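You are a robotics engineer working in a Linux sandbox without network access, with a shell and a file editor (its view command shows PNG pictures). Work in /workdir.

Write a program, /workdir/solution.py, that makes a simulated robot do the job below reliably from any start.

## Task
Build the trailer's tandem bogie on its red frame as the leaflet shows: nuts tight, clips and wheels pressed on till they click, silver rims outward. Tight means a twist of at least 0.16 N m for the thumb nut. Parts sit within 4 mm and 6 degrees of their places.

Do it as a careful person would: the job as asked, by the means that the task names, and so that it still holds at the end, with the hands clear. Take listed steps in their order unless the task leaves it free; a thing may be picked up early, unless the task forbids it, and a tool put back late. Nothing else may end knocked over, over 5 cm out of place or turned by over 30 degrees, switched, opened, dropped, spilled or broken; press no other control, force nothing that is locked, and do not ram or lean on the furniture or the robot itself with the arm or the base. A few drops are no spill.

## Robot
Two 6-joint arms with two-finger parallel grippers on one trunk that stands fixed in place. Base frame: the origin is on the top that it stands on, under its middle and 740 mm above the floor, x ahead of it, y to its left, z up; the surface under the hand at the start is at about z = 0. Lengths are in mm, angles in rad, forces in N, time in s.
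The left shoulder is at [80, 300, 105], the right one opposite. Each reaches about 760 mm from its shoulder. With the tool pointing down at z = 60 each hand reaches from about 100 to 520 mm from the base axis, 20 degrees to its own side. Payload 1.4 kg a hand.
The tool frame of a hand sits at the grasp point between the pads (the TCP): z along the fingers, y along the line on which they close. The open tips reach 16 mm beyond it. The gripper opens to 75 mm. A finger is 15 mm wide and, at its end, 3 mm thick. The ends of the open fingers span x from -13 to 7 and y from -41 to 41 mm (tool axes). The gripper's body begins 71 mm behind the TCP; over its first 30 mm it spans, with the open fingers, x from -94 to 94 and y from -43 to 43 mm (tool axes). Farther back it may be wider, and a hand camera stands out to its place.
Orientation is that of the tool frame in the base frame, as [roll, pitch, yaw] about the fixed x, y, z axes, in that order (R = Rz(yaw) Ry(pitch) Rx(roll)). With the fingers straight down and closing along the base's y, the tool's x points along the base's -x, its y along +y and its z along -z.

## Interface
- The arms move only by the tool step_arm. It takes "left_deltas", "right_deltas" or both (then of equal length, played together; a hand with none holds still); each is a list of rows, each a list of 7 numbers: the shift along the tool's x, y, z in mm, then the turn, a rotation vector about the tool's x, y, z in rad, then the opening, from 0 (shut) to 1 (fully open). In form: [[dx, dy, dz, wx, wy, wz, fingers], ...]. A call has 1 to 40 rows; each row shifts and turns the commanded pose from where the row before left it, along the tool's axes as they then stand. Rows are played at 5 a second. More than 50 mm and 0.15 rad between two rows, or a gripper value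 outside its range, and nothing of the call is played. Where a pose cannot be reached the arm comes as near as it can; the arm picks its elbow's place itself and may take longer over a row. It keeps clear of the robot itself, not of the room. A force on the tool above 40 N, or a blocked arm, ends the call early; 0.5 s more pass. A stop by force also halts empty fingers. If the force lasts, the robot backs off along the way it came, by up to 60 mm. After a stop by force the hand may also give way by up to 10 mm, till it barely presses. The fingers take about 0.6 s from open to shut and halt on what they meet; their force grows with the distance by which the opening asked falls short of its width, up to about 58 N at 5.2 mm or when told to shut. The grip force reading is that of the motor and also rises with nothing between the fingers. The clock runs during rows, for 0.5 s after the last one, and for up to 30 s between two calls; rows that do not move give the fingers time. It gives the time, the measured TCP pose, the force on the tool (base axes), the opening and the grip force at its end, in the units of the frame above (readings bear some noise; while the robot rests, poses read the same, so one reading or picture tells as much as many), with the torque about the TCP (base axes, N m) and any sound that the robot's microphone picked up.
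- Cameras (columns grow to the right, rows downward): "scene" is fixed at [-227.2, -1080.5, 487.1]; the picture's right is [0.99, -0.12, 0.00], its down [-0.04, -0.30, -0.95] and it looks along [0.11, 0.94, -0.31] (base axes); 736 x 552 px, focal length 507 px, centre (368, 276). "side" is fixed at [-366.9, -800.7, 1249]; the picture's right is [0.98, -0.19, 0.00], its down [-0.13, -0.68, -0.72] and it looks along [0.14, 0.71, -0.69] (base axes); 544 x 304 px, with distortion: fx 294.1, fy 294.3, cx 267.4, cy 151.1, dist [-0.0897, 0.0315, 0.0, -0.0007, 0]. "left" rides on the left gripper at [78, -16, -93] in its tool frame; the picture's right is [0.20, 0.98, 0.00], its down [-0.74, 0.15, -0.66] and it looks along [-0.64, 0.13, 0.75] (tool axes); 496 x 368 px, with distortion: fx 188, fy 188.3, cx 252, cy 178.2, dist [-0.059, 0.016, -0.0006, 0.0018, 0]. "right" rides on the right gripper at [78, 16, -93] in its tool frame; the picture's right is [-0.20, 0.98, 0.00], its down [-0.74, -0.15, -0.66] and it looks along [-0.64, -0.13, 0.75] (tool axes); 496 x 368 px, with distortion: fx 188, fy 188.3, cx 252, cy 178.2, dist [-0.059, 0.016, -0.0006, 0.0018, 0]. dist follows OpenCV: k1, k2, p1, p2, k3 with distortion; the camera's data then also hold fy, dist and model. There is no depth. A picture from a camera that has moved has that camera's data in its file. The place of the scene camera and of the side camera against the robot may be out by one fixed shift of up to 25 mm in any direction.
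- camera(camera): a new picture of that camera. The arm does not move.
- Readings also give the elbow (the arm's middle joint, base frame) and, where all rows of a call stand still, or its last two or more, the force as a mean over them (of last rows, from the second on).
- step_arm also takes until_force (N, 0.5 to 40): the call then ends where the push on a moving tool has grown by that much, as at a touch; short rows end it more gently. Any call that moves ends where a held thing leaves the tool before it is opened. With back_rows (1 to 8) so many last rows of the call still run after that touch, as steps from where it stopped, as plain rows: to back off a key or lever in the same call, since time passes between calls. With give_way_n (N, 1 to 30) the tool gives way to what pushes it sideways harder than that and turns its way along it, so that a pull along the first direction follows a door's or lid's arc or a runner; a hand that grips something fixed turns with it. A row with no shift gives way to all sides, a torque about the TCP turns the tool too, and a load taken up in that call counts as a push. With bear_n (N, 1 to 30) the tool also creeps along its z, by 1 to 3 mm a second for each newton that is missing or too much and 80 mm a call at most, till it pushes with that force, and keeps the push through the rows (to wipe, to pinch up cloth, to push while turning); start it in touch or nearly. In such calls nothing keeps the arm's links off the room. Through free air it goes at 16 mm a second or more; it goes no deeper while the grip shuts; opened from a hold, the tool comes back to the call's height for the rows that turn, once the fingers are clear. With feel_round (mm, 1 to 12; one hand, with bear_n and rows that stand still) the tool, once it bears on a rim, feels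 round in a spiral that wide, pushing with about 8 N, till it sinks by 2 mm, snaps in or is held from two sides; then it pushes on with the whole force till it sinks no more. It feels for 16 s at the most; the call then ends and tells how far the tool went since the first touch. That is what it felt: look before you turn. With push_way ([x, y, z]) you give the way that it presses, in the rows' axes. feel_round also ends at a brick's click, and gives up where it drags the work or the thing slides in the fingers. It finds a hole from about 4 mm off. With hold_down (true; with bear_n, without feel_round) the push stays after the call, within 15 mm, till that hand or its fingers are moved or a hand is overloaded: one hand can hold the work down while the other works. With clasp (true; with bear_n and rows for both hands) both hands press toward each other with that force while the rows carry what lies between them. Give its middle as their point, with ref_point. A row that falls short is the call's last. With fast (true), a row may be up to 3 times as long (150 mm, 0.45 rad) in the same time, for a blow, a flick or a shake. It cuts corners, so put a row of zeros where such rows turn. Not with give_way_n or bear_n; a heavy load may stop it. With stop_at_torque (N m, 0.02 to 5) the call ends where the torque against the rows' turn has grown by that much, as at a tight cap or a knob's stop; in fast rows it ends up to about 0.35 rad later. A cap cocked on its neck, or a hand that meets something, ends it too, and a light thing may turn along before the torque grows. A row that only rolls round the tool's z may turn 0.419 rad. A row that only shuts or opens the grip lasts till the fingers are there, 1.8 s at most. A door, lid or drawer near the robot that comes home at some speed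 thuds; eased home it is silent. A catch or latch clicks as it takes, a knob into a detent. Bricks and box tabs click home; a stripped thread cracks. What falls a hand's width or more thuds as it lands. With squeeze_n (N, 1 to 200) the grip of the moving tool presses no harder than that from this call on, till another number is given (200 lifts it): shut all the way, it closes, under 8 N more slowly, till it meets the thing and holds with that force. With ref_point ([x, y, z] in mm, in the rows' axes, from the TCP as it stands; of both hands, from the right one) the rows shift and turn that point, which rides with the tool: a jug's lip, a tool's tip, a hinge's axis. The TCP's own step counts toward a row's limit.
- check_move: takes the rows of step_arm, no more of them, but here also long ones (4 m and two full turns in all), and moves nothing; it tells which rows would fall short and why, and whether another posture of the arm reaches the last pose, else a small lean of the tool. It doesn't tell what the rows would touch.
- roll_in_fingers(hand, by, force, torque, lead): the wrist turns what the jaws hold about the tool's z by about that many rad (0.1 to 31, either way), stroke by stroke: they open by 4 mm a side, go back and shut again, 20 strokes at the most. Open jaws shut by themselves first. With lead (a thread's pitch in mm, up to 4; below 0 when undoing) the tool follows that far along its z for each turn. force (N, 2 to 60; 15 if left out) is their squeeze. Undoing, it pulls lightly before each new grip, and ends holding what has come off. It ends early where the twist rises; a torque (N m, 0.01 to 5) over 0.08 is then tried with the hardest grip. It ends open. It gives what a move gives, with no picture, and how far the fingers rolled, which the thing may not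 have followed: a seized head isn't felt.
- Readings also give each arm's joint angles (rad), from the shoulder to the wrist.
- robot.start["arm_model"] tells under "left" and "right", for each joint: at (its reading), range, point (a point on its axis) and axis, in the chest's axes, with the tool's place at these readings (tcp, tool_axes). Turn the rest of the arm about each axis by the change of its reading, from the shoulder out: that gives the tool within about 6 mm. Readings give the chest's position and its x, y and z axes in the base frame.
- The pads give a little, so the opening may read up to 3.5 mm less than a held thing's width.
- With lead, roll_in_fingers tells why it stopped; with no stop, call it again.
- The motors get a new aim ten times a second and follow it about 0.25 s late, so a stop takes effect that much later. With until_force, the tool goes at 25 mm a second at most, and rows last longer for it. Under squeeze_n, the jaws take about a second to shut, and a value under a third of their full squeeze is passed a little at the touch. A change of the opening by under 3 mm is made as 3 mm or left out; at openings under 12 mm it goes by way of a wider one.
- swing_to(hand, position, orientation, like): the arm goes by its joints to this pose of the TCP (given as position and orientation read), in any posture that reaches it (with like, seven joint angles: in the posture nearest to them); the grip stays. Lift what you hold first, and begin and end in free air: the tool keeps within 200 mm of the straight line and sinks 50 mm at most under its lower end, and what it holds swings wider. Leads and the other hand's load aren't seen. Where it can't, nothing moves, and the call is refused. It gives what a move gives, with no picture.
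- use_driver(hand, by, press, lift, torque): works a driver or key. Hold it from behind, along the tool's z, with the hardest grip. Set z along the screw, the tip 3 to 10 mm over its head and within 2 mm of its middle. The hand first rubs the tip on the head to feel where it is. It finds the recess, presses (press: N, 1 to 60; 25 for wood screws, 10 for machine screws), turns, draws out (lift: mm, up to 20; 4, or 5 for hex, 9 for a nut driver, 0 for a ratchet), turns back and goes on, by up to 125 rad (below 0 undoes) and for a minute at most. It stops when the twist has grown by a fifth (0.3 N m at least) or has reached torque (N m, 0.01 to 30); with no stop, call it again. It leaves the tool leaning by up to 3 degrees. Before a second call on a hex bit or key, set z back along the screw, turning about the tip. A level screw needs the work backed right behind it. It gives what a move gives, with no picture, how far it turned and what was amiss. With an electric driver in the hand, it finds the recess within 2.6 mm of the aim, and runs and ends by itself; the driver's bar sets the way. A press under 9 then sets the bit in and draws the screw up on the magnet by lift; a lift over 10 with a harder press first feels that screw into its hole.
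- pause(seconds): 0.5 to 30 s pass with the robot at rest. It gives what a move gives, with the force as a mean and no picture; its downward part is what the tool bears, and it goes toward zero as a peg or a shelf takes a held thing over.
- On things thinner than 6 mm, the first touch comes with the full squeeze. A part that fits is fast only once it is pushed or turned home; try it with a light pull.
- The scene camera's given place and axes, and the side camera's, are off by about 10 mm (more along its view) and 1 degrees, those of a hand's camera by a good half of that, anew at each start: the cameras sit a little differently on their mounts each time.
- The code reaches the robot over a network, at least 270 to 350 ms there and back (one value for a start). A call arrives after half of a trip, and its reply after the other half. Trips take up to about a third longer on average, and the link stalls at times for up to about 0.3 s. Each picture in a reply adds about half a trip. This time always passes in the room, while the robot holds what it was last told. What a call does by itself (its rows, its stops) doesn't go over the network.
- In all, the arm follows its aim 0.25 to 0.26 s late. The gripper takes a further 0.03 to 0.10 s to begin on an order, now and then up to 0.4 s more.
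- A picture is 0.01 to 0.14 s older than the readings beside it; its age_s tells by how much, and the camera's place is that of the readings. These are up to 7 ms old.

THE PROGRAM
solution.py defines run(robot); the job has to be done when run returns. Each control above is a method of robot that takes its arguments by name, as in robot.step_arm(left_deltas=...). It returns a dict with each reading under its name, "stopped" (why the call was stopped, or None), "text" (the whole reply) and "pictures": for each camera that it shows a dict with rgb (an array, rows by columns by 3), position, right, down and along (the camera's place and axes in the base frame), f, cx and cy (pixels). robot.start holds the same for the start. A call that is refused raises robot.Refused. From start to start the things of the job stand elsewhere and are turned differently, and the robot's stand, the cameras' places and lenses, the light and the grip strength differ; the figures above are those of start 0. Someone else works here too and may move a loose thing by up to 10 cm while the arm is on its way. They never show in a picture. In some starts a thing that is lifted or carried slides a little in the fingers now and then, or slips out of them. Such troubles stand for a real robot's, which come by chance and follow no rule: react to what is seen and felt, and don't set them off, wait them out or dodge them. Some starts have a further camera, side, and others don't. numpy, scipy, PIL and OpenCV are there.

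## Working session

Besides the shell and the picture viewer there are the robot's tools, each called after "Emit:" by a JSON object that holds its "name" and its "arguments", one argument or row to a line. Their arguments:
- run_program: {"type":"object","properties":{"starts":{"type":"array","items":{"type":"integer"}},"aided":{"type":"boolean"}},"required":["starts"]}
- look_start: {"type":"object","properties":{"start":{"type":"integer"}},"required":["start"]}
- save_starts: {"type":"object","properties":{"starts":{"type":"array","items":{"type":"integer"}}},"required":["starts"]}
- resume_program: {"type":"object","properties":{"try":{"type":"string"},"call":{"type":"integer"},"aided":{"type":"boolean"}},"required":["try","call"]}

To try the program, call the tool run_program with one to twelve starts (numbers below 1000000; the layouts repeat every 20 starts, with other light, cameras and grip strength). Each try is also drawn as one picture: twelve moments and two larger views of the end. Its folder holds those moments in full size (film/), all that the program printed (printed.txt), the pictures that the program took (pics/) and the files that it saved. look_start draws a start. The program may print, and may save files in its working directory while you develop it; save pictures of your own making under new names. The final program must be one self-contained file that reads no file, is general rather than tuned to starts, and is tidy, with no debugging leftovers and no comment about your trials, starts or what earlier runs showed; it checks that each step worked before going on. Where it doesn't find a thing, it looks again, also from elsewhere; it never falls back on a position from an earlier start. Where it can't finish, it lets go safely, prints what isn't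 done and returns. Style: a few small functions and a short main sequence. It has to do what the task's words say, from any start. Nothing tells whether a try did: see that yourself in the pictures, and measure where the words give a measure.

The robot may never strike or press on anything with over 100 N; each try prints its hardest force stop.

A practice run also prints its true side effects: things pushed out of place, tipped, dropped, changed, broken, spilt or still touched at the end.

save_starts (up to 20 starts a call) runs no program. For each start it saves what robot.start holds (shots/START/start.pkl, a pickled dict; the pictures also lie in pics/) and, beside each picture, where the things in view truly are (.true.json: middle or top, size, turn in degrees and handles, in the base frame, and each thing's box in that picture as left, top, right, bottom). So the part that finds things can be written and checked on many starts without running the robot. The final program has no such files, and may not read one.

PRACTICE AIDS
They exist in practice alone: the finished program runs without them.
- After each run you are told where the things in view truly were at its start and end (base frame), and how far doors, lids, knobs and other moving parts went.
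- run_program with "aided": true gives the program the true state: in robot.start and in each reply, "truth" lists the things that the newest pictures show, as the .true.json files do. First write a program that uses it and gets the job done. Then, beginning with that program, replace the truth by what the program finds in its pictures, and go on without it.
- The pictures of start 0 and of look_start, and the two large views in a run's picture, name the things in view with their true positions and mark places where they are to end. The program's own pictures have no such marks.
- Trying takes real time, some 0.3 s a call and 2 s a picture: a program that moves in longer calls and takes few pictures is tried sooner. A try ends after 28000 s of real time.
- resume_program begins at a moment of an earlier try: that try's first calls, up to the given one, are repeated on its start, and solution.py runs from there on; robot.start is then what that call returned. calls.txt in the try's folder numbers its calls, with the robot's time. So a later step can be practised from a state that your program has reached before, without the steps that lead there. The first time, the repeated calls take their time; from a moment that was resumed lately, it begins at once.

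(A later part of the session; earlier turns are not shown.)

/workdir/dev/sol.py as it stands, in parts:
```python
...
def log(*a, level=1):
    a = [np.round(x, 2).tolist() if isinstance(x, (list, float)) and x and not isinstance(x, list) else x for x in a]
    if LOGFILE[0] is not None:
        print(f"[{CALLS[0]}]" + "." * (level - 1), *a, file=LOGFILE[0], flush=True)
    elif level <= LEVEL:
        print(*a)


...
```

```bash
cd /workdir; sed -n 300,570p src/j_steps.py
```

```text
FEELS = (0, 2.2, -2.2), (0, 4.4, -4.4, 2j, -2j), (0, 3 + 2j, 3 - 2j, -3 + 2j, -3 - 2j, 6.6, -6.6)
CLIP_FEELS = (0, 1 + 1.3j, 1 - 1.3j), (0, 2, 2.6j, -2.6j), (0, 2 + 2j, 2 - 2j, -2, 4j, -4j)


def lead_in(bench, arm, seat, tool):
    """Brings the held part on to its seat as far as it goes without force, feeling for the way if need be.

    It feels mostly along the line of sight; a clip, which must keep its place along the axle, feels across that."""
    kind, goal = arm.part.kind, inv(bench.frame) @ tool @ arm.held
    raised = length(place(goal) - place(kind.seats[seat]))
    out, reach = unit(entry(kind, bench.frame @ goal)), kind.entry - raised
    arm.travel(bench.room(), shift(out * reach) @ tool)
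    axle = bare_axle(bench, seat) if kind is CLIP else None
    if axle and not sits(bench, axle, axle.pose, arm.look(), 0):
        check_seated(bench, axle, 0)
        arm.travel(bench.room(), shift(out * reach) @ tool)
    for offsets in CLIP_FEELS if kind is CLIP else FEELS:
        tool, back = line_up(bench, arm, goal, out * reach), reach
        sight = place(tool @ arm.held) - place(tool @ arm.mount)
        across = unit(np.cross({CLIP: -goal[0, 3] * bench.frame[:3, 0], WHEEL: -sight}.get(kind, sight), out))
        for offset in offsets:
            aimed = shift(offset.real * np.cross(out, across) + offset.imag * across) @ tool
            arm.settle(shift(out * back) @ aimed)
            left = arm.creep(aimed, -out, 3)
            log("led in", kind.name, seat, offset, round(left + raised, 1), difference(arm.pose, aimed)[:3], arm.force, show(tool))  #D
            if left + raised < kind.play[1]:
                return
            arm.relax()
            back = min(left + 6, reach)
            if not arm.draws(aimed, out, back):
                log("caught")  #D
                return
        arm.creep(shift(out * reach) @ tool, out, 6)
    arm.grasp = arm.grasp._replace(mounts=False)
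    raise Trouble(f"the {kind.name} doesn't go on")


def deliver(bench, arm):
    """Takes the held part to its seat, or to a stop on the way."""
    seat, tool = choose_drop(bench, arm)
    with shunning(bench, arm, tool):
        if seat is None:
            return set_down(bench, arm, tool)
        arm.sounds = ""
        lead_in(bench, arm, seat, tool)
    bench.put(let_go(bench, arm), seat, "snap" in arm.sounds)


# ---------------------------------------------------------------- fastening and checking

def meets_twist(arm, path, torque):
    """Turns the hand along a path; returns whether a twist of that much stopped it."""
    try:
        arm.follow(path, stop_at_torque=torque)
    except Trouble as trouble:
        if "torque" not in str(trouble):
            raise
        return True
    return False


def screw(bench, nut):
    """Turns a nut down its stud, stroke by stroke, and at last slowly with a hard grip; returns whether it is tight.

    A nut that turns without end is upside down."""
    arm, tools = choose_stroke(bench, nut)
    grips, down, wide = inv(bench.frame) @ shift(2 * Z) @ tools, False, NUT.widths[0] + CLEARANCE
    for stroke in range(8 * 48 // len(tools) + 2):
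        if stroke % 4 == 0:
            tools = reach_in(bench, arm, grips[0], wide) @ grips
        path = arm.solved(tools)
        arm.settle(tools[0], 1.2, 3)
        arm.grip(0, 200 if down else 20)
        if arm.opening < 18:
            arm.grip(wide)
            return False
        slowly = np.linspace(path[:-1], path[1:], 4, axis=1)[:6, 1:].reshape(-1, 6)
        opening, start = arm.opening, arm.pose  #D
        stopped = meets_twist(arm, slowly, .3) if down else meets_twist(arm, path[1:], .15)
        log("stroke", down, stopped, round(length(untwist(inv(start) @ arm.pose)[3:]) / DEG), opening, arm.opening, arm.torque, arm.force, difference(arm.pose @ shift(PAD), start @ shift(PAD))[:3])  #D
        arm.relax()
        arm.grip(wide)
        if down and stopped:
            return True
        down = stopped
        arm.follow(path[length(path - arm.q).argmin()::-1])
    nut.seat, nut.pose = None, nut.pose @ FLIP
    return False


def press(bench, clip):
    """Presses a clip home with the shut fingertips, harder and harder; returns whether it clicked.

    One that doesn't click sits off its place, and has to be put on anew."""
    arm, grip = choose_press(bench, clip)
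    arm.sounds = ""
    tool = reach_in(bench, arm, shift(-5 * Z) @ grip, 0, 10) @ shift(-5 * Z) @ grip
    for force in (22, 28, 33, 37, 44):
        if "snap" not in arm.sounds and length(difference(arm.pose @ shift(TIP), tool @ shift(TIP))[:3]) < 8:
            log("press", force, difference(arm.pose @ shift(TIP), tool @ shift(TIP))[:3], arm.force)  #D
            with suppress(Trouble):
                arm.press(-force * Z, TIP)
    log("pressed", difference(arm.pose @ shift(TIP), tool @ shift(TIP))[:3], arm.sounds)  #D
    if "snap" in arm.sounds:
        bench.suspects = []
    else:
        clip.seat = None
    return "snap" in arm.sounds


def pinch(bench, wheel):
    """Presses a wheel home between the fingers, against the spring; returns whether it clicked."""
    arm, grip = choose_pinch(bench, wheel)
    arm.sounds = ""
    reach_in(bench, arm, grip, WIDEST)
    for squeeze in (25, 25, 35, 35, 45, 45, 200, 200):
        if "snap" not in arm.sounds:
            arm.grip(0, squeeze)
            log("pinched", squeeze, arm.opening, arm.sounds)  #D
    arm.grip(WIDEST)
    return "snap" in arm.sounds


FASTENINGS = {NUT: screw, CLIP: press, WHEEL: pinch}


def sits(bench, part, seat, view, slack):
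    """Whether a picture shows a part within some slack of its seat, rather than farther out or elsewhere."""
    kind, screens = part.kind, bench.near(place(seat), part)
    poses = shift(np.outer([*range(0, slack + 1, 3), slack + 6], unit(entry(kind, seat)))) @ seat
    *within, (_, beyond) = fits = [presence(kind.shape, T, [view], screens, doubts(1.5, 1.5)) for T in poses]
    log("SEATED", kind.name, part.seat, *[(round(float(q), 2), difference(T, seat)[:3].round().tolist()) for T, q in fits])  #D
    return any(quality > max(.48 if kind in (WASHER, CLIP) else .34, beyond - .06) and length(difference(T, expected) / doubts((5, 5, 3.5), 6)) < 1
               for (T, quality), expected in zip(within, poses))


def check_seated(bench, part, slack):
    """Looks whether a part sits on its seat, in doubt from two more sides; if not, it is loose."""
    arm, kind = bench.busy, part.kind
    arm.rise(bench.room())
    for side in (None, .7 * bench.frame[:3, 0], -.7 * bench.frame[:3, 0]):
        view = arm.look() if side is None else look_round(bench, arm, place(part.pose), kind.shape.radius, [side])[0]
        if sits(bench, part, locate_frame(bench, arm, view) @ kind.seats[part.seat], view, slack):
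            return
    if not part.fast:
        part.seat, part.checked = None, False
        raise Trouble(f"the {kind.name} isn't on its seat")


def bare_axle(bench, seat):
    """The axle under a clip's seat, unless its other clip holds it already."""
    held = any(part.kind is CLIP and part.fast and part.seat % 2 == seat % 2 for part in bench.parts)
    return None if held else next(part for part in bench.parts if part.kind is AXLE and part.seat == seat % 2)


def secure(bench, part):
    """Fastens a part that has been put on, if need be, and checks it."""
    fasten = FASTENINGS.get(part.kind)
    if fasten and not part.fast and part.tries < 4:
        if part.tries:
            check_seated(bench, part, 6)
        part.tries += 1
        part.fast = fasten(bench, part)
        if not part.fast:
            raise Trouble(f"the {part.kind.name} isn't fast")
    check_seated(bench, part, 0)
    part.checked = True


# ---------------------------------------------------------------- the job

def advance(bench, kind):
    """Takes the next step with the parts of a kind."""
    if bench.busy and bench.busy.part:
        return deliver(bench, bench.busy)
    for part in sorted(bench.parts, key=lambda part: KINDS.index(part.kind)):
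        if part.seat is not None and not part.checked:
            return secure(bench, part)
    if bench.last_seen is not None or not bench.loose(kind):
        search(bench, kind)
    for wheel in filter(lies_flat, bench.loose(kind)):
        if wheel.tries < 6:
            wheel.tries += bool(wheel.seen_by)
            return stand_up(bench, wheel) if wheel.seen_by else inspect(bench, bench.nearest_arm(place(wheel.pose)), wheel)
    deliver(bench, fetch(bench, kind))


def recover(bench, arm, trouble):
    """Takes the strain off an arm after a step has gone wrong, and lifts it clear."""
    with suppress(Trouble):
        arm.relax()
        check_load(bench, arm, "left the tool" in str(trouble))
    with suppress(Trouble):
        if not arm.part and arm.fingers < arm.opening - 2:
            arm.grip(arm.opening + CLEARANCE)
        arm.rise(bench.room())


def suspect_next(bench):
    """Has the next of the clips that may have popped pressed home again."""
    if bench.suspects:
        clip = bench.suspects.pop(0)
        clip.fast, clip.checked, clip.tries = False, False, 1
        log("POPPED", clip.seat)  #D


def heed_pop(bench, arm, clips):
    """After a pop, the clips are suspect, the nearest to the hand first."""
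    point, arm.popped = arm.popped, None
    if point is not None:
        bench.suspects = sorted(clips, key=lambda clip: length(place(clip.pose) - point))
        suspect_next(bench)


def attempt(bench, step, *arguments):
    """Takes a step; returns whether it worked."""
    bench.step += 1
    clips = [part for part in bench.parts if part.kind is CLIP and part.fast]
    checkpoint(bench, (bench.unfinished() or [WHEEL])[0])  #D
    try:
        step(bench, *arguments)
        return True
    except Exception as trouble:
        log("TROUBLE", trouble, *([] if isinstance(trouble, Trouble) else ["CRASH", traceback.format_exc()]))  #D
        if isinstance(trouble, NoRoom):
            bench.trim()
        if bench.busy:
            recover(bench, bench.busy, trouble)
        troubled()  #D
        return False
    finally:
        for arm in bench.arms:
            heed_pop(bench, arm, clips)


def check_rims(bench):
    """Looks at the wheels from both sides of the bogie; one that shows its dark side doesn't count as done."""
    for wheels in WHEEL.seats.reshape(2, 2, 4, 4):
        T = bench.frame @ wheels.mean(0)
        view = look_round(bench, bench.nearest_arm(place(T)), place(T), 130, [3 * T[:3, 2]])[0]
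        for part in bench.parts:
            if part.kind is WHEEL and part.checked and part.pose[:3, 2] @ T[:3, 2] > 0:
                log("rim", part.seat, round(shine(part.pose, view, []), 2))  #D
                part.fast = part.fast and shine(part.pose, view, []) > -.2


def withdraw(bench):
    """Lays down what is still held, and parks the arms."""
    arm = bench.busy
    if arm and arm.part:
        arm.grasp = arm.grasp._replace(mounts=False)
        deliver(bench, arm)
    bench.use(None)


def build(bench):
    any(attempt(bench, make_room) for _ in range(3))
    while bench.unfinished() and bench.step < 130:
        attempt(bench, advance, bench.unfinished()[0])
    attempt(bench, check_rims)
    any(attempt(bench, withdraw) for _ in range(5))


def run(robot):
    bench = Bench(robot)
    if any(attempt(bench, Bench.look_over) for _ in range(3)):
        build(bench)
    undone = bench.unfinished() + [part.kind for part in bench.parts if part.kind in FASTENINGS and not part.fast]
    print("Not done: " + ", ".join(kind.name + "s" for kind in KINDS if kind in undone) if undone else "The bogie is built.")
```

```bash
cd /workdir; cat src/i_planning.py
```

```text
# ---------------------------------------------------------------- choosing grips

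DOWN = turn(Y, np.pi)
RELAY, HOPELESS = 12, 60
Grip = namedtuple("Grip", "width mounts slant")
STROKE_STEP = 7.5 * DEG
WEDGE = shift([21, 0, -9]) @ DOWN @ shift(-TIP)
TOPPLES = {-2: 3, -1: .7, 0: 0, 1: .7, 2: 3}


def hand_costs(bench, arm, room, tools, widths, play):
    """What it costs to grip or let go at a row of tool poses, and the poses, raised where the fingers need it."""
    cost, tools = arm.strain(tools), tools.copy()
    for other, T in bench.shunned:
        alike = (length(place(tools) - place(T)) < 25) & ((tools[:, :3, :3] * T[:3, :3]).sum((1, 2)) > 2.93)
        cost += 8 * (alike & (other is arm))
    k = np.isfinite(cost)
    lift, crowding = room.crowding(tools[k], np.broadcast_to(widths, cost.shape)[k])
    cost[k] += np.where(lift <= play, crowding + lift / 3, np.inf)
    tools[k, 2, 3] += lift
    return cost, tools


def grip_costs(bench, arm, room, kind, poses, grips, widths, usable, play):
    """For each pose of a part and each grip: the cost and the tool pose of the best way that its symmetry allows."""
    sunk = shift(np.outer(bottom(kind.shape, poses).clip(None, 0), Z))[:, None, None]
    tools = (inv(sunk) @ poses[:, None, None])[:, None] @ kind.symmetries[:, None, None] @ grips
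    cost = np.full(tools.shape[:-2], np.inf)
    k = usable & (tools[..., 2, 2] < -.35) & (abs(tools[..., 2, 1]) < .72)
    cost[k], tools[k] = hand_costs(bench, arm, room, tools[k], np.broadcast_to(widths[:, None], k.shape)[k], play)
    cost += 25 * tools[..., 2, 1] ** 2
    best = cost.argmin(1)[:, None]
    return np.take_along_axis(cost, best, 1)[:, 0], sunk @ np.take_along_axis(tools, best[..., None, None], 1)[:, 0]


def seat_costs(bench, arm, room, kind, seats, grips, widths, usable):
    """The same for mounting a part, which has to come to its seat from the right side."""
    poses = bench.frame @ kind.seats[seats]
    cost, tools = grip_costs(bench, arm, room, kind, poses, grips, widths, usable, kind.play[1] - 2)
    for k, pose in enumerate(poses):
        away = shift(entry(kind, pose))
        cost[k] += arm.strain(away @ tools[k], 10) * (1 if kind is CLIP else .5)
        cost[k] += (2 - above(room.near, apply(away @ pose, kind.shape.skin(400)[0])).min()).clip(0) * 2
    return cost, tools


def entry(kind, seat):
    """From a seat to where a part begins its way onto it."""
    return kind.entry * (seat[:3, 2] if kind is WHEEL else Z)


def free_spots(taken, radius):
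    """Bare places on the table, well apart, the roomiest and most central first."""
    gaps = cv2.distanceTransform((taken == 0).astype(np.uint8), cv2.DIST_L2, 5)
    points = box(np.arange(170, 480, 10), np.arange(-360, 361, 10), [0])
    gap = gaps[tuple((points[:, :2] - MAP_CORNER).astype(int).T)]
    order = np.argsort(length(points - 270 * X) / 2 - gap.clip(0, radius + 30) * 3)
    spots = []
    for point in points[order][gap[order] > 25]:
        if len(spots) < 10 and all(length(point - other) > 65 for other in spots):
            spots.append(point)
    return spots


class Plan:
    """What each grip on a part of some kind still costs on its way to each free seat, if need be by way of the table."""

    def __init__(self, bench, kind):
        self.bench, self.kind, self.seats = bench, kind, bench.free_seats(kind)
        self.stops = np.zeros((0, 4, 4))
        self.onward = self.mount_costs(self.seats, [])
        if bench.margin and (self.onward.min((1, 2, 3)) > HOPELESS - RELAY - 5).any():
            raise NoRoom(f"no room to put the {kind.name} on")

    def mount_costs(self, seats, taken):
        """The costs by seat, arm, grip and approach, with some further seats taken."""
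        bench, kind = self.bench, self.kind
        things = bench.things(*bench.loose(kind)) + [(kind.shape, bench.frame @ kind.seats[k]) for k in taken]
        room, mounting = Room(bench.terrain, things), kind.usable & (np.arange(len(kind.grips)) < 2)[:, None]
        return np.stack([seat_costs(bench, arm, room, kind, seats, kind.grips, kind.widths, mounting)[0]
                         for arm in bench.arms], 1)

    def urgency(self):
        """How much dearer each seat gets if it is left till last."""
        last = [self.mount_costs([k], set(self.seats) - {k}).min() for k in self.seats]
        return (np.minimum(last, HOPELESS) - self.onward.min((1, 2, 3))).clip(0, 30)

    def pick_costs(self, arm, room, poses):
        kind = self.kind
        return grip_costs(self.bench, arm, room, kind, poses, kind.grips, kind.widths, kind.usable, kind.play[0])

    def add_stops(self):
        """Allows for setting the part down, and gripping it anew."""
        kind, room, stops, risks = self.kind, self.bench.room(), [], []
        seats = self.bench.frame @ kind.seats[self.seats]
        taken = np.maximum(room.wide, widened(stamp([(kind.shape, shift(entry(kind, T)) @ T) for T in seats]), 25))
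        for spot, (k, rest) in itertools.product(free_spots(taken, kind.shape.radius), enumerate(kind.rests)):
            flat = kind.round and abs(rest[2, 2]) > .9
            poses = lying(*spot[:2], np.arange(0, 360, 360 if flat else 20) * DEG) @ levelled(kind, rest)
            poses = poses[(above(taken, apply(poses, kind.shape.skin(400)[0]) * [1, 1, 0]) == 0).all(1)]
            stops.append(poses)
            risks += [RELAY + (0 if k == 0 else 20 if kind.round else 4)] * len(poses)
        if risks:
            picks = np.stack([np.concatenate([self.pick_costs(arm, room, poses)[0] for poses in stops if len(poses)])
                              for arm in self.bench.arms], 1)
            drops = np.min([np.roll(picks, k, -1) + cost for k, cost in self.topples().items()], 0)
            for _ in range(3):
                self.values = (picks + self.onward[:, None]).min((2, 3, 4)) + risks
                self.onward = np.minimum(self.onward, (drops + self.values[..., None, None, None]).min(1))
            self.stops = np.concatenate(stops)

    def topples(self):
        """By how many steps of approach a part may be let go aslant, and at what cost."""
        return {0: 0} if self.kind in (WHEEL, AXLE) else TOPPLES


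def choose_pick(bench, kind):
    """The part, arm, tool pose and grip of the best next pick; the last two are None where there is no grip."""
    plan, parts = Plan(bench, kind), bench.loose(kind)
    picks = [[plan.pick_costs(arm, bench.room(part), part.pose[None]) for arm in bench.arms] for part in parts]
    costs = np.array([[cost[0] + (arm is not bench.busy) * .3 for (cost, _), arm in zip(row, bench.arms)] for row in picks])
    entries = np.array([place(T) + entry(kind, T) for T in bench.frame @ kind.seats[plan.seats]])
    near = np.array([length(entries - place(part.pose)) < 2.6 * kind.shape.radius for part in parts])
    delay = 6 * (near.sum(0) - near) - plan.urgency()
    for widen in (plan.add_stops, None):
        totals = (costs[:, None] + plan.onward).clip(0, HOPELESS)
        best = totals.min((2, 3, 4))
        p, s = min(zip(*linear_sum_assignment(best)), key=lambda pair: best[pair] + delay[pair])
        if best[p, s] < RELAY + 5 or not widen:
            break
        widen()
    log("choose", kind.name, best.round(1).tolist(), "stops", len(plan.stops), delay[p].round(), p, plan.seats[s])  #D
    parts[p].bound = plan.seats[s]
    if best[p, s] == HOPELESS:
        return parts[p], *choose_awkward_pick(bench, parts[p])
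    a, g, k = np.unravel_index(totals[p, s].argmin(), totals.shape[2:])
    return parts[p], bench.arms[a], picks[p][a][1][0, g, k], Grip(kind.widths[g], g < 2, 0)


def choose_awkward_pick(bench, part):
    """For a part that offers no proper grip, one off centre, or one aslant that will do to lay it down elsewhere."""
    kind, room, options = part.kind, bench.room(part), []
    twists = [(0, -4), (0, 4), *((slant * DEG, 0) for slant in (-45, -30, -15, 15, 30, 45))]
    for arm, (slant, aside) in itertools.product(bench.arms, twists):
        grips, widths = kind.grips @ shift(PAD) @ turn(X, slant) @ shift(aside * X - PAD), kind.widths + 5 * bool(slant)
        cost, tools = grip_costs(bench, arm, room, kind, part.pose[None], grips, widths, kind.usable, 5 if slant else 3)
        _, g, k = np.unravel_index(cost.argmin(), cost.shape)
        grasp = Grip(widths[g], g < 2 and not slant, slant)
        options.append((cost[0, g, k] + 5 * abs(slant) + g // 2 * 2, arm, tools[0, g, k], grasp))
    cost, *best = min(options, key=lambda option: option[0])
    log("awkward", round(cost, 1), best[2])  #D
    return best if cost < HOPELESS else (bench.nearest_arm(place(part.pose)), None, None)


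def choose_drop(bench, arm):
    """Where the held part goes: its seat and the tool pose there, or None and a tool pose over the table."""
    part, grip, width = arm.part, inv(arm.held), np.array([arm.grasp.width])
    kind, room = part.kind, bench.room()
    mounts = arm.grasp.mounts and kind is bench.unfinished()[0]
    direct, tool = seat_costs(bench, arm, room, kind, [part.bound], grip[None, None], width, mounts)
    if direct.item() < RELAY + 5:
        return part.bound, tool[0, 0, 0]
    plan = Plan(bench, kind)
    plan.add_stops()
    if len(plan.stops):
        steps, extra = np.array(list(plan.topples().items())).T
        grips = grip @ shift(PAD) @ turn(Y, steps * 2 * np.pi / APPROACHES) @ shift(-PAD)
        cost, tools = grip_costs(bench, arm, room, kind, plan.stops, grips[None], width, True, 8)
        cost = cost[:, 0] + extra + plan.values[plan.seats.index(part.bound), :, None].clip(0, HOPELESS)
        n, k = np.unravel_index(cost.argmin(), cost.shape)
        log("drop", round(direct.item(), 1), round(cost[n, k], 1), show(plan.stops[n]), steps[k])  #D
        if cost[n, k] < direct.item():
            return None, tools[n, 0, k]
    if np.isinf(direct.item()):
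        raise NoRoom(f"no place for the {kind.name}")
    return part.bound, tool[0, 0, 0]


def choose_tipping(bench, wheel):
    """An arm, its tool pose beside a flat wheel, and the tool poses that tip the wheel upright over a free spot."""
    plan, room, options = Plan(bench, WHEEL), bench.room(wheel), []
    plan.add_stops()
    around, angles = turn(Z, np.arange(0, 360, 10) * DEG), np.linspace(0, 84, 13) * DEG
    heights = 43 * np.sin(angles) + 13 * np.cos(angles) + 6 + 16 * ramp(angles, 60 * DEG, 84 * DEG)
    spots = shift(place(plan.stops[plan.stops[:, 2, 2] > .9]) * [1, 1, 0])
    paths = (spots[:, None] @ around).reshape(-1, 1, 4, 4) @ shift(np.outer(heights, Z)) @ turn(Y, -angles) @ WEDGE
    tight = (7 - above(room.wide, apply(paths, BODY_POINTS)).min((1, 2))).clip(0)
    tools = wheel.pose @ (SAME if wheel.pose[2, 2] > 0 else FLIP) @ around @ shift(9 * X) @ WEDGE
    for arm in bench.arms if len(paths) else ():
        first = hand_costs(bench, arm, room, tools, WIDEST - 9, 0)[0]
        first += hand_costs(bench, arm, room, tools @ shift(13 * X), WIDEST - 9, 0)[0]
        then = arm.strain(paths).max(1) + 2 * tight
        options.append((first.min() + then.min(), arm, tools[first.argmin()], paths[then.argmin()]))
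    cost, *best = min(options, key=lambda option: option[0], default=[np.inf])
    log("tipping", round(cost, 1), len(spots), *([show(best[1]), show(best[2][-1])] if best else []))  #D
    if cost > HOPELESS:
        raise NoRoom("no room to stand the wheel up")
    return best


def viewpoint(bench, arm, point, radius, wanted, earlier):
    """A tool pose from which the camera sees a point well: from about a wanted side, and not as before."""
    room = bench.room()
    yaw, tilt, gap = box(np.arange(0, 360, 15) * DEG, np.arange(-45, 46, 15) * DEG, (0, 25, 60, 110)).T
    tools = shift(point) @ turn(Z, yaw) @ DOWN @ turn(Y, tilt) @ shift(-np.outer(gap + 45 + .6 * radius, Z) - 10 * X)
    cost, tools = hand_costs(bench, arm, room, shift(-12 * Z) @ tools, WIDEST - CLEARANCE, 0)
    tools = shift(12 * Z) @ tools
    sights = unit(place(tools @ arm.mount) - point)
    rays = point + sights[:, None] * np.arange(radius + 10, 150, 5)[:, None]
    cost = cost + gap / 25 - 8 * sights @ wanted + 5 * (above(room.known, rays) < 0).any(1)
    cost += 15 * ramp(above(room.berth, apply(tools, BODY_POINTS)).min(1), 15, -10)
    for view in earlier:
        cost += 8 * ramp(sights @ unit(place(view.pose) - point), .7, 1)
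    if np.isinf(cost.min()):
        raise NoRoom("no view of it")
    return tools[cost.argmin()]


def choose_stroke(bench, nut):
    """The arm and the tool poses for the longest easy clockwise stroke on a nut."""
    room, options = bench.room(nut), []
    for arm, tilt in itertools.product(bench.arms, np.arange(-40, 41, 10) * DEG):
        tools = shift(place(nut.pose)) @ turn(Z, -np.arange(96) * STROKE_STEP) @ DOWN @ turn(Y, tilt) @ shift(-PAD)
        cost, _ = hand_costs(bench, arm, room, tools, NUT.widths[0], 0)
        good = (cost[1:] < 6.5) & (cost[:-1] < 6.5) & (abs(np.diff(arm.joints(tools), axis=0)).max(1) < .5)
        for first in range(48):
            steps = min(np.argmin(np.r_[good[first:], False]), 28)
            merit = np.log(steps + 1e-3) * 3 - cost[first:first + steps + 1].mean() - 4 * abs(tilt) - .3 * (arm is not bench.busy)
            options.append((merit, steps, arm, tools[first:first + steps + 1]))
    _, steps, arm, tools = max(options, key=lambda option: option[0])
    log("stroke", arm.side, steps, round(_, 1), show(tools[0]))  #D
    if steps < 3:
        raise NoRoom("no room to turn the nut")
    return arm, tools


def cheapest(bench, room, tools, width, extra):
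    """The best arm and tool pose of several, the pose given from the frame."""
    costs = np.array([hand_costs(bench, arm, room, tools, width, 0)[0] + extra + (arm is not bench.busy) for arm in bench.arms])
    a, k = np.unravel_index(costs.argmin(), costs.shape)
    log("cheapest", bench.arms[a].side, round(costs.min(), 1), show(tools[k]))  #D
    if np.isinf(costs.min()):
        raise NoRoom("no room for the hand")
    return bench.arms[a], inv(bench.frame) @ tools[k]


def choose_press(bench, clip):
    """The arm and tool pose that have the shut fingertips over a clip, and the soft wrist right above them.

    Fingers whose backs face the brake drum keep off it."""
    yaw, tilt = box(np.arange(0, 360, 15) * DEG, np.arange(-29, -4, 4) * DEG).T
    tools, outward = turn(Z, yaw) @ DOWN @ turn(Y, tilt) @ shift(-TIP), bench.frame[:3, 0] * np.sign(CLIP.seats[clip.seat, 0, 3])
    facing = ramp(-tools[:, :3, 0] @ outward, -.2, .6)
    tools = shift(place(clip.pose) + 12 * Z - 3 * np.outer(facing, outward)) @ tools
    return cheapest(bench, bench.room(clip), tools, 0, 25 * abs(tilt + (13 + 6 * facing) * DEG) + 15 * facing)


def choose_pinch(bench, wheel):
    """The arm and tool pose that have one finger outside a wheel and the other behind the spring, beside the axle."""
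    flip, tilt, aside = box((0, np.pi), np.arange(-50, 51, 5) * DEG, (13.2, 15, 17)).T
    middle = wheel.pose @ shift(-15.5 * Z) @ turn(X, np.pi / 2) @ turn(Z, flip)
    tools = middle @ turn(Y, tilt) @ shift(-np.outer(aside, X) - 9 * Z)
    return cheapest(bench, bench.room(), tools, WIDEST - CLEARANCE, aside / 2 + 3 * abs(tilt))


def choose_site(bench):
    """A pose of the frame near its own that leaves the wheels a free way on to the axles; None if its own does."""
    moves = box(np.arange(-44, 45, 4), np.arange(-44, 45, 4), np.arange(-10, 11, 5) * DEG)
    moves = moves[(abs(length(moves[:, :2]) - 29) < 14) | ~moves.any(1)]
    sites = nudge(bench.frame, moves @ np.eye(6)[[0, 1, 5]]).astype(np.float32)
    ways = [shift(k * entry(WHEEL, T)) @ T for T in WHEEL.seats for k in (0, .5, 1)]
    wheels = apply(sites, np.concatenate([apply(T, WHEEL.shape.skin(400)[0]) for T in ways]))
    plate = apply(sites, box(np.linspace(-55, 55, 23), np.linspace(-125, 125, 51), [0]))
    others = np.maximum(bench.terrain, stamp(bench.things()[1:]))
    cost = length(moves[:, :2]) / 50 + 4 * abs(moves[:, 2]) + 3.2 * moves.any(1)
    cost += 14 * ramp(apply(sites, place(np.array(ways)))[..., 0].max(1), 505, 605)
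    for margin, toll in (0, 4), (4, 2), (9, 1):
        cost += toll * ramp(-above(widened(bench.terrain, margin), wheels).min(1), -2, 4)
        cost += toll * ramp((above(widened(others, margin), plate) < 0).sum(1), 0, 4)
    log("site", round(cost[~moves.any(1)][0], 1), round(cost.min(), 1), moves[cost.argmin()] / [1, 1, DEG])  #D
    return sites[cost.argmin()].astype(float) if moves[cost.argmin()].any() else None


def choose_hold(bench, site):
    """The arm and tool pose that grip the frame's middle cross member, and can take it to a site."""
    flip, tilt, aside = box((0, np.pi), np.arange(-45, 21, 5) * DEG, np.arange(-12, 13, 4)).T
    grips = turn(Z, flip) @ DOWN @ shift(np.outer(aside, X) - 18 * Z) @ turn(Y, tilt) @ shift(-PAD)
    extra = np.min([arm.strain(site @ grips) for arm in bench.arms], 0) + abs(aside) / 8
    return cheapest(bench, bench.room(), bench.frame @ grips, 14, extra)
```

```bash
cd /workdir/dev; grep -n "doesn't go on" ../runs/047_start59/log.txt | head; grep -n "led in axle" ../runs/047_start59/log.txt | cut -c1-200 | head -50; cat tr.py; cat lg.sh
```

```text
2137:[912] TROUBLE the axle doesn't go on
3091:[1284] TROUBLE the axle doesn't go on
1607:[714] led in axle 1 0 10.9 [-0.1  0.2 10.9] [-1.7, -1.1, 4.8] (323.8,-80.4,67.5 yaw -89 z [0.0, 0.03, -1.0])
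1644:[727] led in axle 1 2.2 11.1 [-0.4  0.1 11.1] [-0.5, 0.5, 6.9] (323.8,-80.4,67.5 yaw -89 z [0.0, 0.03, -1.0])
1676:[739] led in axle 1 -2.2 11.3 [ 0.2  1.1 11.3] [-0.6, -0.3, 5.7] (323.8,-80.4,67.5 yaw -89 z [0.0, 0.03, -1.0])
1714:[752] led in axle 1 0 10.4 [-0.2  0.1 10.4] [-3.3, -2.4, 2.4] (323.8,-80.2,68.4 yaw -90 z [0.0, 0.02, -1.0])
1749:[765] led in axle 1 4.4 10.5 [-1.3 -1.4 10.5] [-3.0, -4.2, 1.2] (323.8,-80.2,68.4 yaw -90 z [0.0, 0.02, -1.0])
1787:[779] led in axle 1 -4.4 9.1 [0.7 1.5 9.1] [-2.2, -1.5, 2.5] (323.8,-80.2,68.4 yaw -90 z [0.0, 0.02, -1.0])
1820:[792] led in axle 1 2j 11.6 [ 0.4  0.4 11.6] [0.8, 3.7, 8.2] (323.8,-80.2,68.4 yaw -90 z [0.0, 0.02, -1.0])
1861:[807] led in axle 1 (-0-2j) 10.3 [ 0.3  0.6 10.3] [-0.8, -0.2, 7.1] (323.8,-80.2,68.4 yaw -90 z [0.0, 0.02, -1.0])
1898:[820] led in axle 1 0 10.0 [-0.6 -0.  10. ] [-1.7, -1.7, 6.4] (323.8,-80.9,68.8 yaw -90 z [-0.0, 0.02, -1.0])
1934:[834] led in axle 1 (3+2j) 11.1 [-0.3 -0.1 11.1] [-1.6, 0.3, 4.9] (323.8,-80.9,68.8 yaw -90 z [-0.0, 0.02, -1.0])
1972:[849] led in axle 1 (3-2j) 10.3 [-0.5 -0.5 10.3] [3.4, 3.9, 10.8] (323.8,-80.9,68.8 yaw -90 z [-0.0, 0.02, -1.0])
2004:[861] led in axle 1 (-3+2j) 10.8 [ 0.7  1.  10.8] [-0.3, 0.9, 5.4] (323.8,-80.9,68.8 yaw -90 z [-0.0, 0.02, -1.0])
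2036:[873] led in axle 1 (-3-2j) 10.3 [ 0.8  1.8 10.3] [3.0, 3.2, 8.5] (323.8,-80.9,68.8 yaw -90 z [-0.0, 0.02, -1.0])
2083:[891] led in axle 1 6.6 8.7 [-0.6 -1.6  8.7] [0.8, 1.4, 8.7] (323.8,-80.9,68.8 yaw -90 z [-0.0, 0.02, -1.0])
2124:[907] led in axle 1 -6.6 8.4 [1.2 3.2 8.4] [1.3, 4.6, 8.5] (323.8,-80.9,68.8 yaw -90 z [-0.0, 0.02, -1.0])
2280:[967] led in axle 1 0 0.6 [-0.2  0.2  0.6] [-2.6, -1.4, 2.3] (324.9,-81.8,69.4 yaw -89 z [-0.0, 0.35, -0.94])
2449:[1035] led in axle 0 0 12.3 [ 0.8  0.6 12.3] [1.5, 1.0, 5.0] (430.0,-81.5,66.0 yaw 90 z [0.0, -0.01, -1.0])
2482:[1048] led in axle 0 2.2 13.6 [ 1.7  1.2 13.6] [2.2, 1.4, 3.7] (430.0,-81.5,66.0 yaw 90 z [0.0, -0.01, -1.0])
2526:[1065] led in axle 0 -2.2 10.7 [ 0.   0.6 10.7] [0.5, 0.1, 7.8] (430.0,-81.5,66.0 yaw 90 z [0.0, -0.01, -1.0])
2584:[1087] led in axle 0 0 9.7 [0.4 0.5 9.7] [-0.2, 0.7, 6.1] (430.2,-82.0,67.8 yaw 90 z [0.01, -0.02, -1.0])
2631:[1105] led in axle 0 4.4 11.3 [ 1.9  2.3 11.3] [-4.9, 0.8, -2.2] (430.2,-82.0,67.8 yaw 90 z [0.01, -0.02, -1.0])
2672:[1121] led in axle 0 -4.4 9.1 [-0.6  0.1  9.1] [-0.4, 0.5, 6.7] (430.2,-82.0,67.8 yaw 90 z [0.01, -0.02, -1.0])
2710:[1136] led in axle 0 2j 12.0 [ 0.4  1.4 12. ] [-4.3, -2.2, 2.0] (430.2,-82.0,67.8 yaw 90 z [0.01, -0.02, -1.0])
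2748:[1151] led in axle 0 (-0-2j) 11.2 [ 0.2  0.4 11.2] [-0.1, 0.6, 6.3] (430.2,-82.0,67.8 yaw 90 z [0.01, -0.02, -1.0])
2819:[1179] led in axle 0 0 9.2 [-0.2  0.1  9.2] [-4.5, -1.4, 2.0] (430.7,-81.4,68.2 yaw 90 z [0.01, -0.02, -1.0])
2857:[1194] led in axle 0 (3+2j) 11.5 [ 0.6  1.1 11.5] [-4.0, -1.6, 1.0] (430.7,-81.4,68.2 yaw 90 z [0.01, -0.02, -1.0])
2895:[1209] led in axle 0 (3-2j) 11.4 [ 0.6  1.2 11.4] [3.5, 1.9, 4.1] (430.7,-81.4,68.2 yaw 90 z [0.01, -0.02, -1.0])
2931:[1223] led in axle 0 (-3+2j) 11.8 [-0.1  0.9 11.8] [-1.9, -1.2, 2.0] (430.7,-81.4,68.2 yaw 90 z [0.01, -0.02, -1.0])
2984:[1243] led in axle 0 (-3-2j) 11.3 [-1.  -0.2 11.3] [4.8, 2.0, 7.0] (430.7,-81.4,68.2 yaw 90 z [0.01, -0.02, -1.0])
3031:[1261] led in axle 0 6.6 11.0 [ 1.8  1.9 11. ] [5.5, 4.8, 5.9] (430.7,-81.4,68.2 yaw 90 z [0.01, -0.02, -1.0])
3066:[1275] led in axle 0 -6.6 8.7 [-1.6 -1.5  8.7] [-0.9, 0.1, 6.5] (430.7,-81.4,68.2 yaw 90 z [0.01, -0.02, -1.0])
3222:[1334] led in axle 0 0 1.5 [-0.8 -0.8  1.5] [-3.0, -0.6, 6.0] (428.9,-77.7,68.5 yaw -90 z [0.0, 0.36, -0.93])
from runlab import *
run=sys.argv[1]; P=pics(run); last=None
for c in P:
    if int(sys.argv[2])<=c<=int(sys.argv[3]):
        d=pickle.load(open(P[c],'rb'))
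        out=sorted((t['centre'],t['yaw'],t['tilt']) for t in d['truth'] or [] if sys.argv[4] in t['name'])
        if out!=last: print(c,d['side'],'held' if d['held'] else '',round(d['opening']),out)
        last=out
#!/bin/sh
# lg.sh run start from to [level2]
awk -v a=$3 -v b=$4 -v l=${5:-1} '{n=$1; gsub(/[^0-9]/,"",n); d=gsub(/\./,".",$1); if (n+0>=a && n+0<=b && d<l) print}' /workdir/runs/$1_start$2/log.txt | grep -v " frame 0\.[5678]\|checkpoint\|TEXT head pan, tilt: [^|]*$\|TEXT stops so far[^|]*$\|TEXT head pan, tilt: [^|]*| stops so far[^|]*$" | sed 's/  */ /g; s/\[ /[/g; s/; the commanded pose is now the measured one//' | cut -c1-${W:-190}
```

```bash
cd /workdir; cat src/b_shapes.py | sed -n 90,229p
```

```text
        self.edges[:, :12] = (self.edges[:, :12].reshape(-1, 4, 3) @ poses[:, :3, :3].swapaxes(1, 2)).reshape(-1, 12)
        self.edges[:, :3] += place(poses)

    def hides(self, eye, points, slack):
        return np.any([shape.hides(apply(inv(T), [eye])[0], apply(inv(T), points), slack) for shape, T in self.members], 0)


def frame_shape():
    solids = [(box((-55, 55), (-125, 125), (0, 8)), GREY)]
    solids += [(box((-34, 34), (y - 5.9, y + 5.9), (8, 23.5)), RED) for y in (-105.5, 0, 105.5)]
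    for x in (-34, 34):
        solids += [(box((x - 4.9, x + 4.9), (-115, 115), (8, 25.8)), RED),
                   (np.r_[box((x - 10, x + 10), (-34, 34), [25.8]), box((x - 10, x + 10), (-20, 20), [40])], RED),
                   (lathe((3, 40), (3, 69.2), sides=16) + x * X, ANY)]
        solids += [(box((x + 8 * s, x + 10 * s), (-20, 20), (40, 46.2)), RED) for s in (-1, 1)]
    return Shape(*solids)


def spring_shape():
    leaves = (27.5, -11, -7), (37, -7, -4), (48, -4, -1), (64, -1, 1)
    solids = [(box((-7, 7), (-y, y), z), DARK) for y, *z in leaves] + [(lathe((3.6, .9), (3.6, 1.05), sides=16), DARK)]
    for s in (-1, 1):
        solids.append((box((-7.3, 7.3), (24 * s, 27.5 * s), (-11, 1.3)), LIGHT))
        solids += [(np.r_[box((-7, 7), (5.75 * e, 8.25 * e), (1, 9)), box((-7, 7), (7.2 * e, 8.25 * e), [11.4])]
                    + 52.4 * s * Y, LIGHT) for e in (-1, 1)]
    return Shape(*solids)


def ring_shape(radius, half, hole, side, face, mirror):
    solids = [(lathe((radius, .05 - half), (radius, half - .05)), side)]
    for s in (-1, 1):
        solids += [(lathe((radius, s * (half - .1)), (radius, s * half)), face),
                   (lathe((hole, s * (half - .1)), (hole, s * (half + .3)), sides=16), DARK)]
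    return Shape(*solids, mirror=mirror)


def axle_shape():
    solids = [(box((-4.8, 4.8), (-4.8, 4.8), (-43, 43)), DARK)]
    for s in (-1, 1):
        solids += [(lathe((7, 43 * s), (16, 46 * s), (16, 59 * s)), LIGHT),
                   (lathe((3, 59 * s), (3, 86 * s), sides=12), GREY)]
    return Shape(*solids)


def clip_shape():
    legs = [(box((-7, 7), (9 * s, 12 * s), (-7.5, 4.5)), ORANGE) for s in (-1, 1)]
    return Shape((box((-7, 7), (-12, 12), (4.5, 7.5)), ORANGE), *legs)


def wheel_shape(*offsets):
    solids = [(lathe((32, -13), (40.6, -12.3), (43, -10), (43, 10), (40.6, 12.3), (32, 13), sides=40), DARK)]
    for s in (-1, 1):
        solids += [(lathe((21, 12 * s), (21, 13.3 * s)), ANY), (lathe((4, 12 * s), (4, 13.6 * s), sides=16), DARK)]
    shape = Shape(*[(corners + z * Z, paint) for z in offsets for corners, paint in solids])
    grooves = lathe(*[(43, z + 5.1 * k) for z in offsets for k in (-1.5, -.5, .5, 1.5)], sides=135)
    out = grooves * [1, 1, 0] / 43
    shape.edges = np.r_[shape.edges, np.c_[grooves, 2 * np.cross(Z, out), out, out, np.full(len(out), GROOVE)]]
    return shape


FINGER_RINGS = (16, 7, -4.4, 0, 2.8), (-11, 7.1, -28.5, .8, 7.5), (-56, 7, -68, 3.75, 26.5)
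FINGER = np.array([box(x, (inner, outer), [z]) for z, *x, inner, outer in FINGER_RINGS])
BODY_POINTS = np.concatenate([box(np.linspace(-94, 94, 9), np.linspace(-43, 43, 5), [-71]),
                              box([-102], (-20, 0, 20), [-58]),
                              box((-94, 100), (-40, -20, 0, 20, 40), [-115]),
                              lathe((40, -166), (40, -240), sides=8) - 44 * X])
PAD, TIP = np.array([1, 0, 12]), np.array([7, 0, 16])
WIDEST = 75


def finger_ring(z):
    """Points round a finger at some height. Its back counts as one straight slope."""
    inner, outer = (np.interp(-z, -FINGER[:, 0, 2], FINGER[:, k, 1]) for k in (0, 1))
    back = -4.4 - 1.17 * (16 - z)
    side = np.linspace(7, back, 5 if z > 15 else 3 if z > -15 else 5)
    return np.r_[box(side, [outer], [z]), box((7, back), [inner], [z]), [[back, (inner + outer) / 2, z]]]


FINGER_POINTS = np.concatenate([box((-1.5, 1.3, 4.2), [0], [16]), *map(finger_ring, np.r_[16:-15:-4.5, -18:-57:-7.5])])


def finger_points(opening):
    """Points on both fingers in the tool frame, for each opening."""
    one = FINGER_POINTS + np.multiply.outer(opening, Y / 2)[..., None, :]
    return np.concatenate([one, one * [1, -1, 1]], -2)


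@cache
def hand_shape(opening):
    """The fingers in the tool frame, with the edges that stand free of the gripper's body."""
    shape = Shape(*[((np.concatenate(FINGER[k:k + 2]) + opening / 2 * Y) * [1, s, 1], DARK) for k in (0, 1) for s in (-1, 1)])
    shape.edges = shape.edges[shape.edges[:, 2] > -42]
    return shape


class Kind:
    """One sort of part, about its own middle.

    A grip is (point between the pads, closing axis, width); the hand may come from any side of that axis,
    and the first grip is the one to mount it with. A part comes to its seat from "entry" mm away. "play" is how
    far the hand may stay above its planned height in picking, and how far the part may stop short of its seat."""

    def __init__(self, name, shape, paint, grips, seats, rests, flips, turns, entry, play):
        self.name, self.shape, self.paint, self.entry, self.play = name, shape, paint, entry, play
        self.seats, self.rests, self.round = np.array(seats), np.array(rests), turns > 2
        self.symmetries = np.concatenate([turn(Z, np.arange(turns) * 2 * np.pi / turns) @ F for F in (SAME, *flips)])
        self.widths = np.array([width for *_, width in grips for _ in (1, -1)], float)
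        around = turn(Y, np.arange(APPROACHES) * 2 * np.pi / APPROACHES) @ shift(-PAD)
        self.grips = np.array([shift(point) @ ONTO[np.argmax(axis)] @ side @ around
                               for point, axis, _ in grips for side in (SAME, turn(Z, np.pi))])
        fingers = apply(self.grips, finger_points(self.widths + 2)[:, None])
        self.usable = (shape.depth(fingers) < 0).all(-1)


SAME, FLIP, ON_X, ON_Y = np.eye(4), turn(X, np.pi), turn(Y, -np.pi / 2), turn(X, np.pi / 2)
ONTO = turn(Z, np.pi / 2), SAME, ON_Y
APPROACHES = 36
RAILS, AXLES, AXLE_HEIGHT = (-34, 34), (-52.4, 52.4), 57

FRAME = frame_shape()
SPRING = Kind("leaf spring", spring_shape(), DARK,
              [((0, 0, -3), X, 14), ((0, 0, -5), Z, 12)] + [((0, y, 9.2), Y, 16.5) for y in AXLES],
              [shift([x, 0, 51]) for x in RAILS], (SAME, ON_X, FLIP), [], 2, 38, (3, 9.5))
WASHER = Kind("washer", ring_shape(9, 4, 3.5, ANY, LIGHT, True), LIGHT, [((0, 0, 0), Y, 18)],
              [shift([x, 0, 56]) for x in RAILS], (SAME, ON_Y), [FLIP], 24, 27, (4, 6))
NUT = Kind("thumb nut", ring_shape(12.5, 5.4, 3.3, BRASS, BRASS, False), BRASS, [((0, 0, 0), Y, 25)],
           [shift([x, 0, 65.5]) for x in RAILS], (SAME, ON_Y), [], 24, 18, (4, 6.8))
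AXLE = Kind("axle", axle_shape(), DARK, [((0, 0, 0), X, 10)],
            [shift([0, y, AXLE_HEIGHT]) @ turn(Z, np.pi / 2) @ ON_Y for y in AXLES], [ON_Y], [FLIP], 4, 21, (4, 4))
CLIP = Kind("clip", clip_shape(), ORANGE, [((0, 0, 1), Y, 24), ((0, 0, 1), X, 14)],
            [shift([x, y, 60]) for x in RAILS for y in AXLES], (SAME, ON_X, ON_Y, FLIP), [], 2, 19, (4, 6))
WHEEL = Kind("wheel", wheel_shape(0), DARK, [((0, 25, 0), Z, 26)],
             [shift([72 * s, y, AXLE_HEIGHT]) @ turn(Z, s * np.pi / 2) @ ON_Y for s in (-1, 1) for y in AXLES],
             (ON_Y, SAME), [], 18, 40, (4, 8))
SPRING.usable[4:] &= SPRING.grips[4:, :, 2, 2] < .3
WHEEL.usable &= WHEEL.grips[..., 1, 2] < -.8
KINDS = SPRING, WASHER, NUT, AXLE, CLIP, WHEEL
CRADLE, CRADLED, CRADLE_FLOOR = Shape((box((-22, 22), (-40, 40), (0, 22)), ANY)), (-28.7, 28.7), 7
PAIR = copy(WHEEL)
PAIR.shape, PAIR.rests = wheel_shape(*CRADLED), WHEEL.rests[:1]
```

```bash
cd /workdir/dev; cat > /tmp/ax.py <<'E'
import re,glob,numpy as np
for f in sorted(glob.glob('/workdir/runs/04[3-7]_start*/log.txt')):
    seqs=[];cur=None
    for l in open(f):
        m=re.match(r'\[(\d+)\] led in axle (\d) (\S+) (\S+) .*\((.*),(.*),(.*) yaw (\S+) z \[(.*)\]\)',l)
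        if m:
            z=np.array([float(v) for v in m[9].split(',')]); tilt=np.degrees(np.arccos(min(1,-z[2])))
            if cur is None or int(m[1])-cur['last']>40: cur=dict(first=int(m[1]),lefts=[],tilt=tilt,z=z,yaw=m[8],pos=(m[5],m[6])); seqs.append(cur)
            cur['last']=int(m[1]); cur['lefts'].append(float(m[4]))
    print(f.split('/')[3],' | '.join(f"{s['first']} t{np.degrees(np.hypot(*s['z'][:2])):.0f} n{len(s['lefts'])} {s['lefts'][0]}->{s['lefts'][-1]}" for s in seqs))
E
python /tmp/ax.py
```

```text
043_start42 556 t1 n2 0.9->0.2
043_start54 594 t1 n2 1.0->1.2
044_start40 598 t20 n2 0.4->1.7
044_start43 
044_start45 
044_start46 581 t1 n3 9.6->-0.2
044_start48 703 t9 n2 1.2->0.6
044_start49 639 t1 n2 0.6->0.4
044_start51 884 t19 n1 0.2->0.2 | 954 t19 n1 -0.4->-0.4
044_start62 657 t0 n2 1.1->0.3
044_start68 705 t10 n1 0.3->0.3 | 786 t20 n1 0.4->0.4
044_start74 593 t1 n1 0.3->0.3 | 636 t1 n1 0.3->0.3
045_start41 616 t21 n2 -0.2->-0.1
045_start43 599 t3 n1 -0.8->-0.8 | 647 t10 n1 3.5->3.5
045_start44 584 t2 n1 -2.1->-2.1 | 662 t9 n2 7.5->0.3
045_start45 702 t20 n3 -0.1->-0.6
045_start47 575 t10 n1 -0.0->-0.0 | 634 t1 n1 -1.0->-1.0
045_start50 598 t10 n1 1.4->1.4 | 667 t9 n1 0.3->0.3
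045_start51 893 t19 n3 10.4->0.1 | 989 t19 n1 -0.9->-0.9
045_start52 890 t21 n2 -0.4->-0.8
045_start55 678 t10 n2 -0.1->0.6
045_start57 934 t1 n2 0.4->-0.8
046_start53 956 t1 n10 8.5->1.0
046_start56 614 t1 n2 0.3->0.1
047_start58 615 t0 n2 -0.2->-0.6
047_start59 714 t2 n15 10.9->8.4 | 967 t20 n1 0.6->0.6 | 1035 t1 n15 12.3->8.7 | 1334 t21 n1 1.5->1.5
047_start64 643 t1 n2 2.4->1.2
047_start67 595 t10 n2 -0.1->0.7
047_start69 645 t1 n3 12.1->1.3
047_start71 1029 t29 n1 1.0->1.0 | 1128 t19 n1 3.0->3.0
047_start72 611 t19 n2 -0.2->0.7
047_start73 554 t0 n2 1.3->1.3
047_start76 566 t0 n2 0.4->1.9
047_start77 668 t1 n6 7.3->0.4 | 784 t21 n15 5.4->6.5 | 1068 t28 n4 9.4->1.1
```

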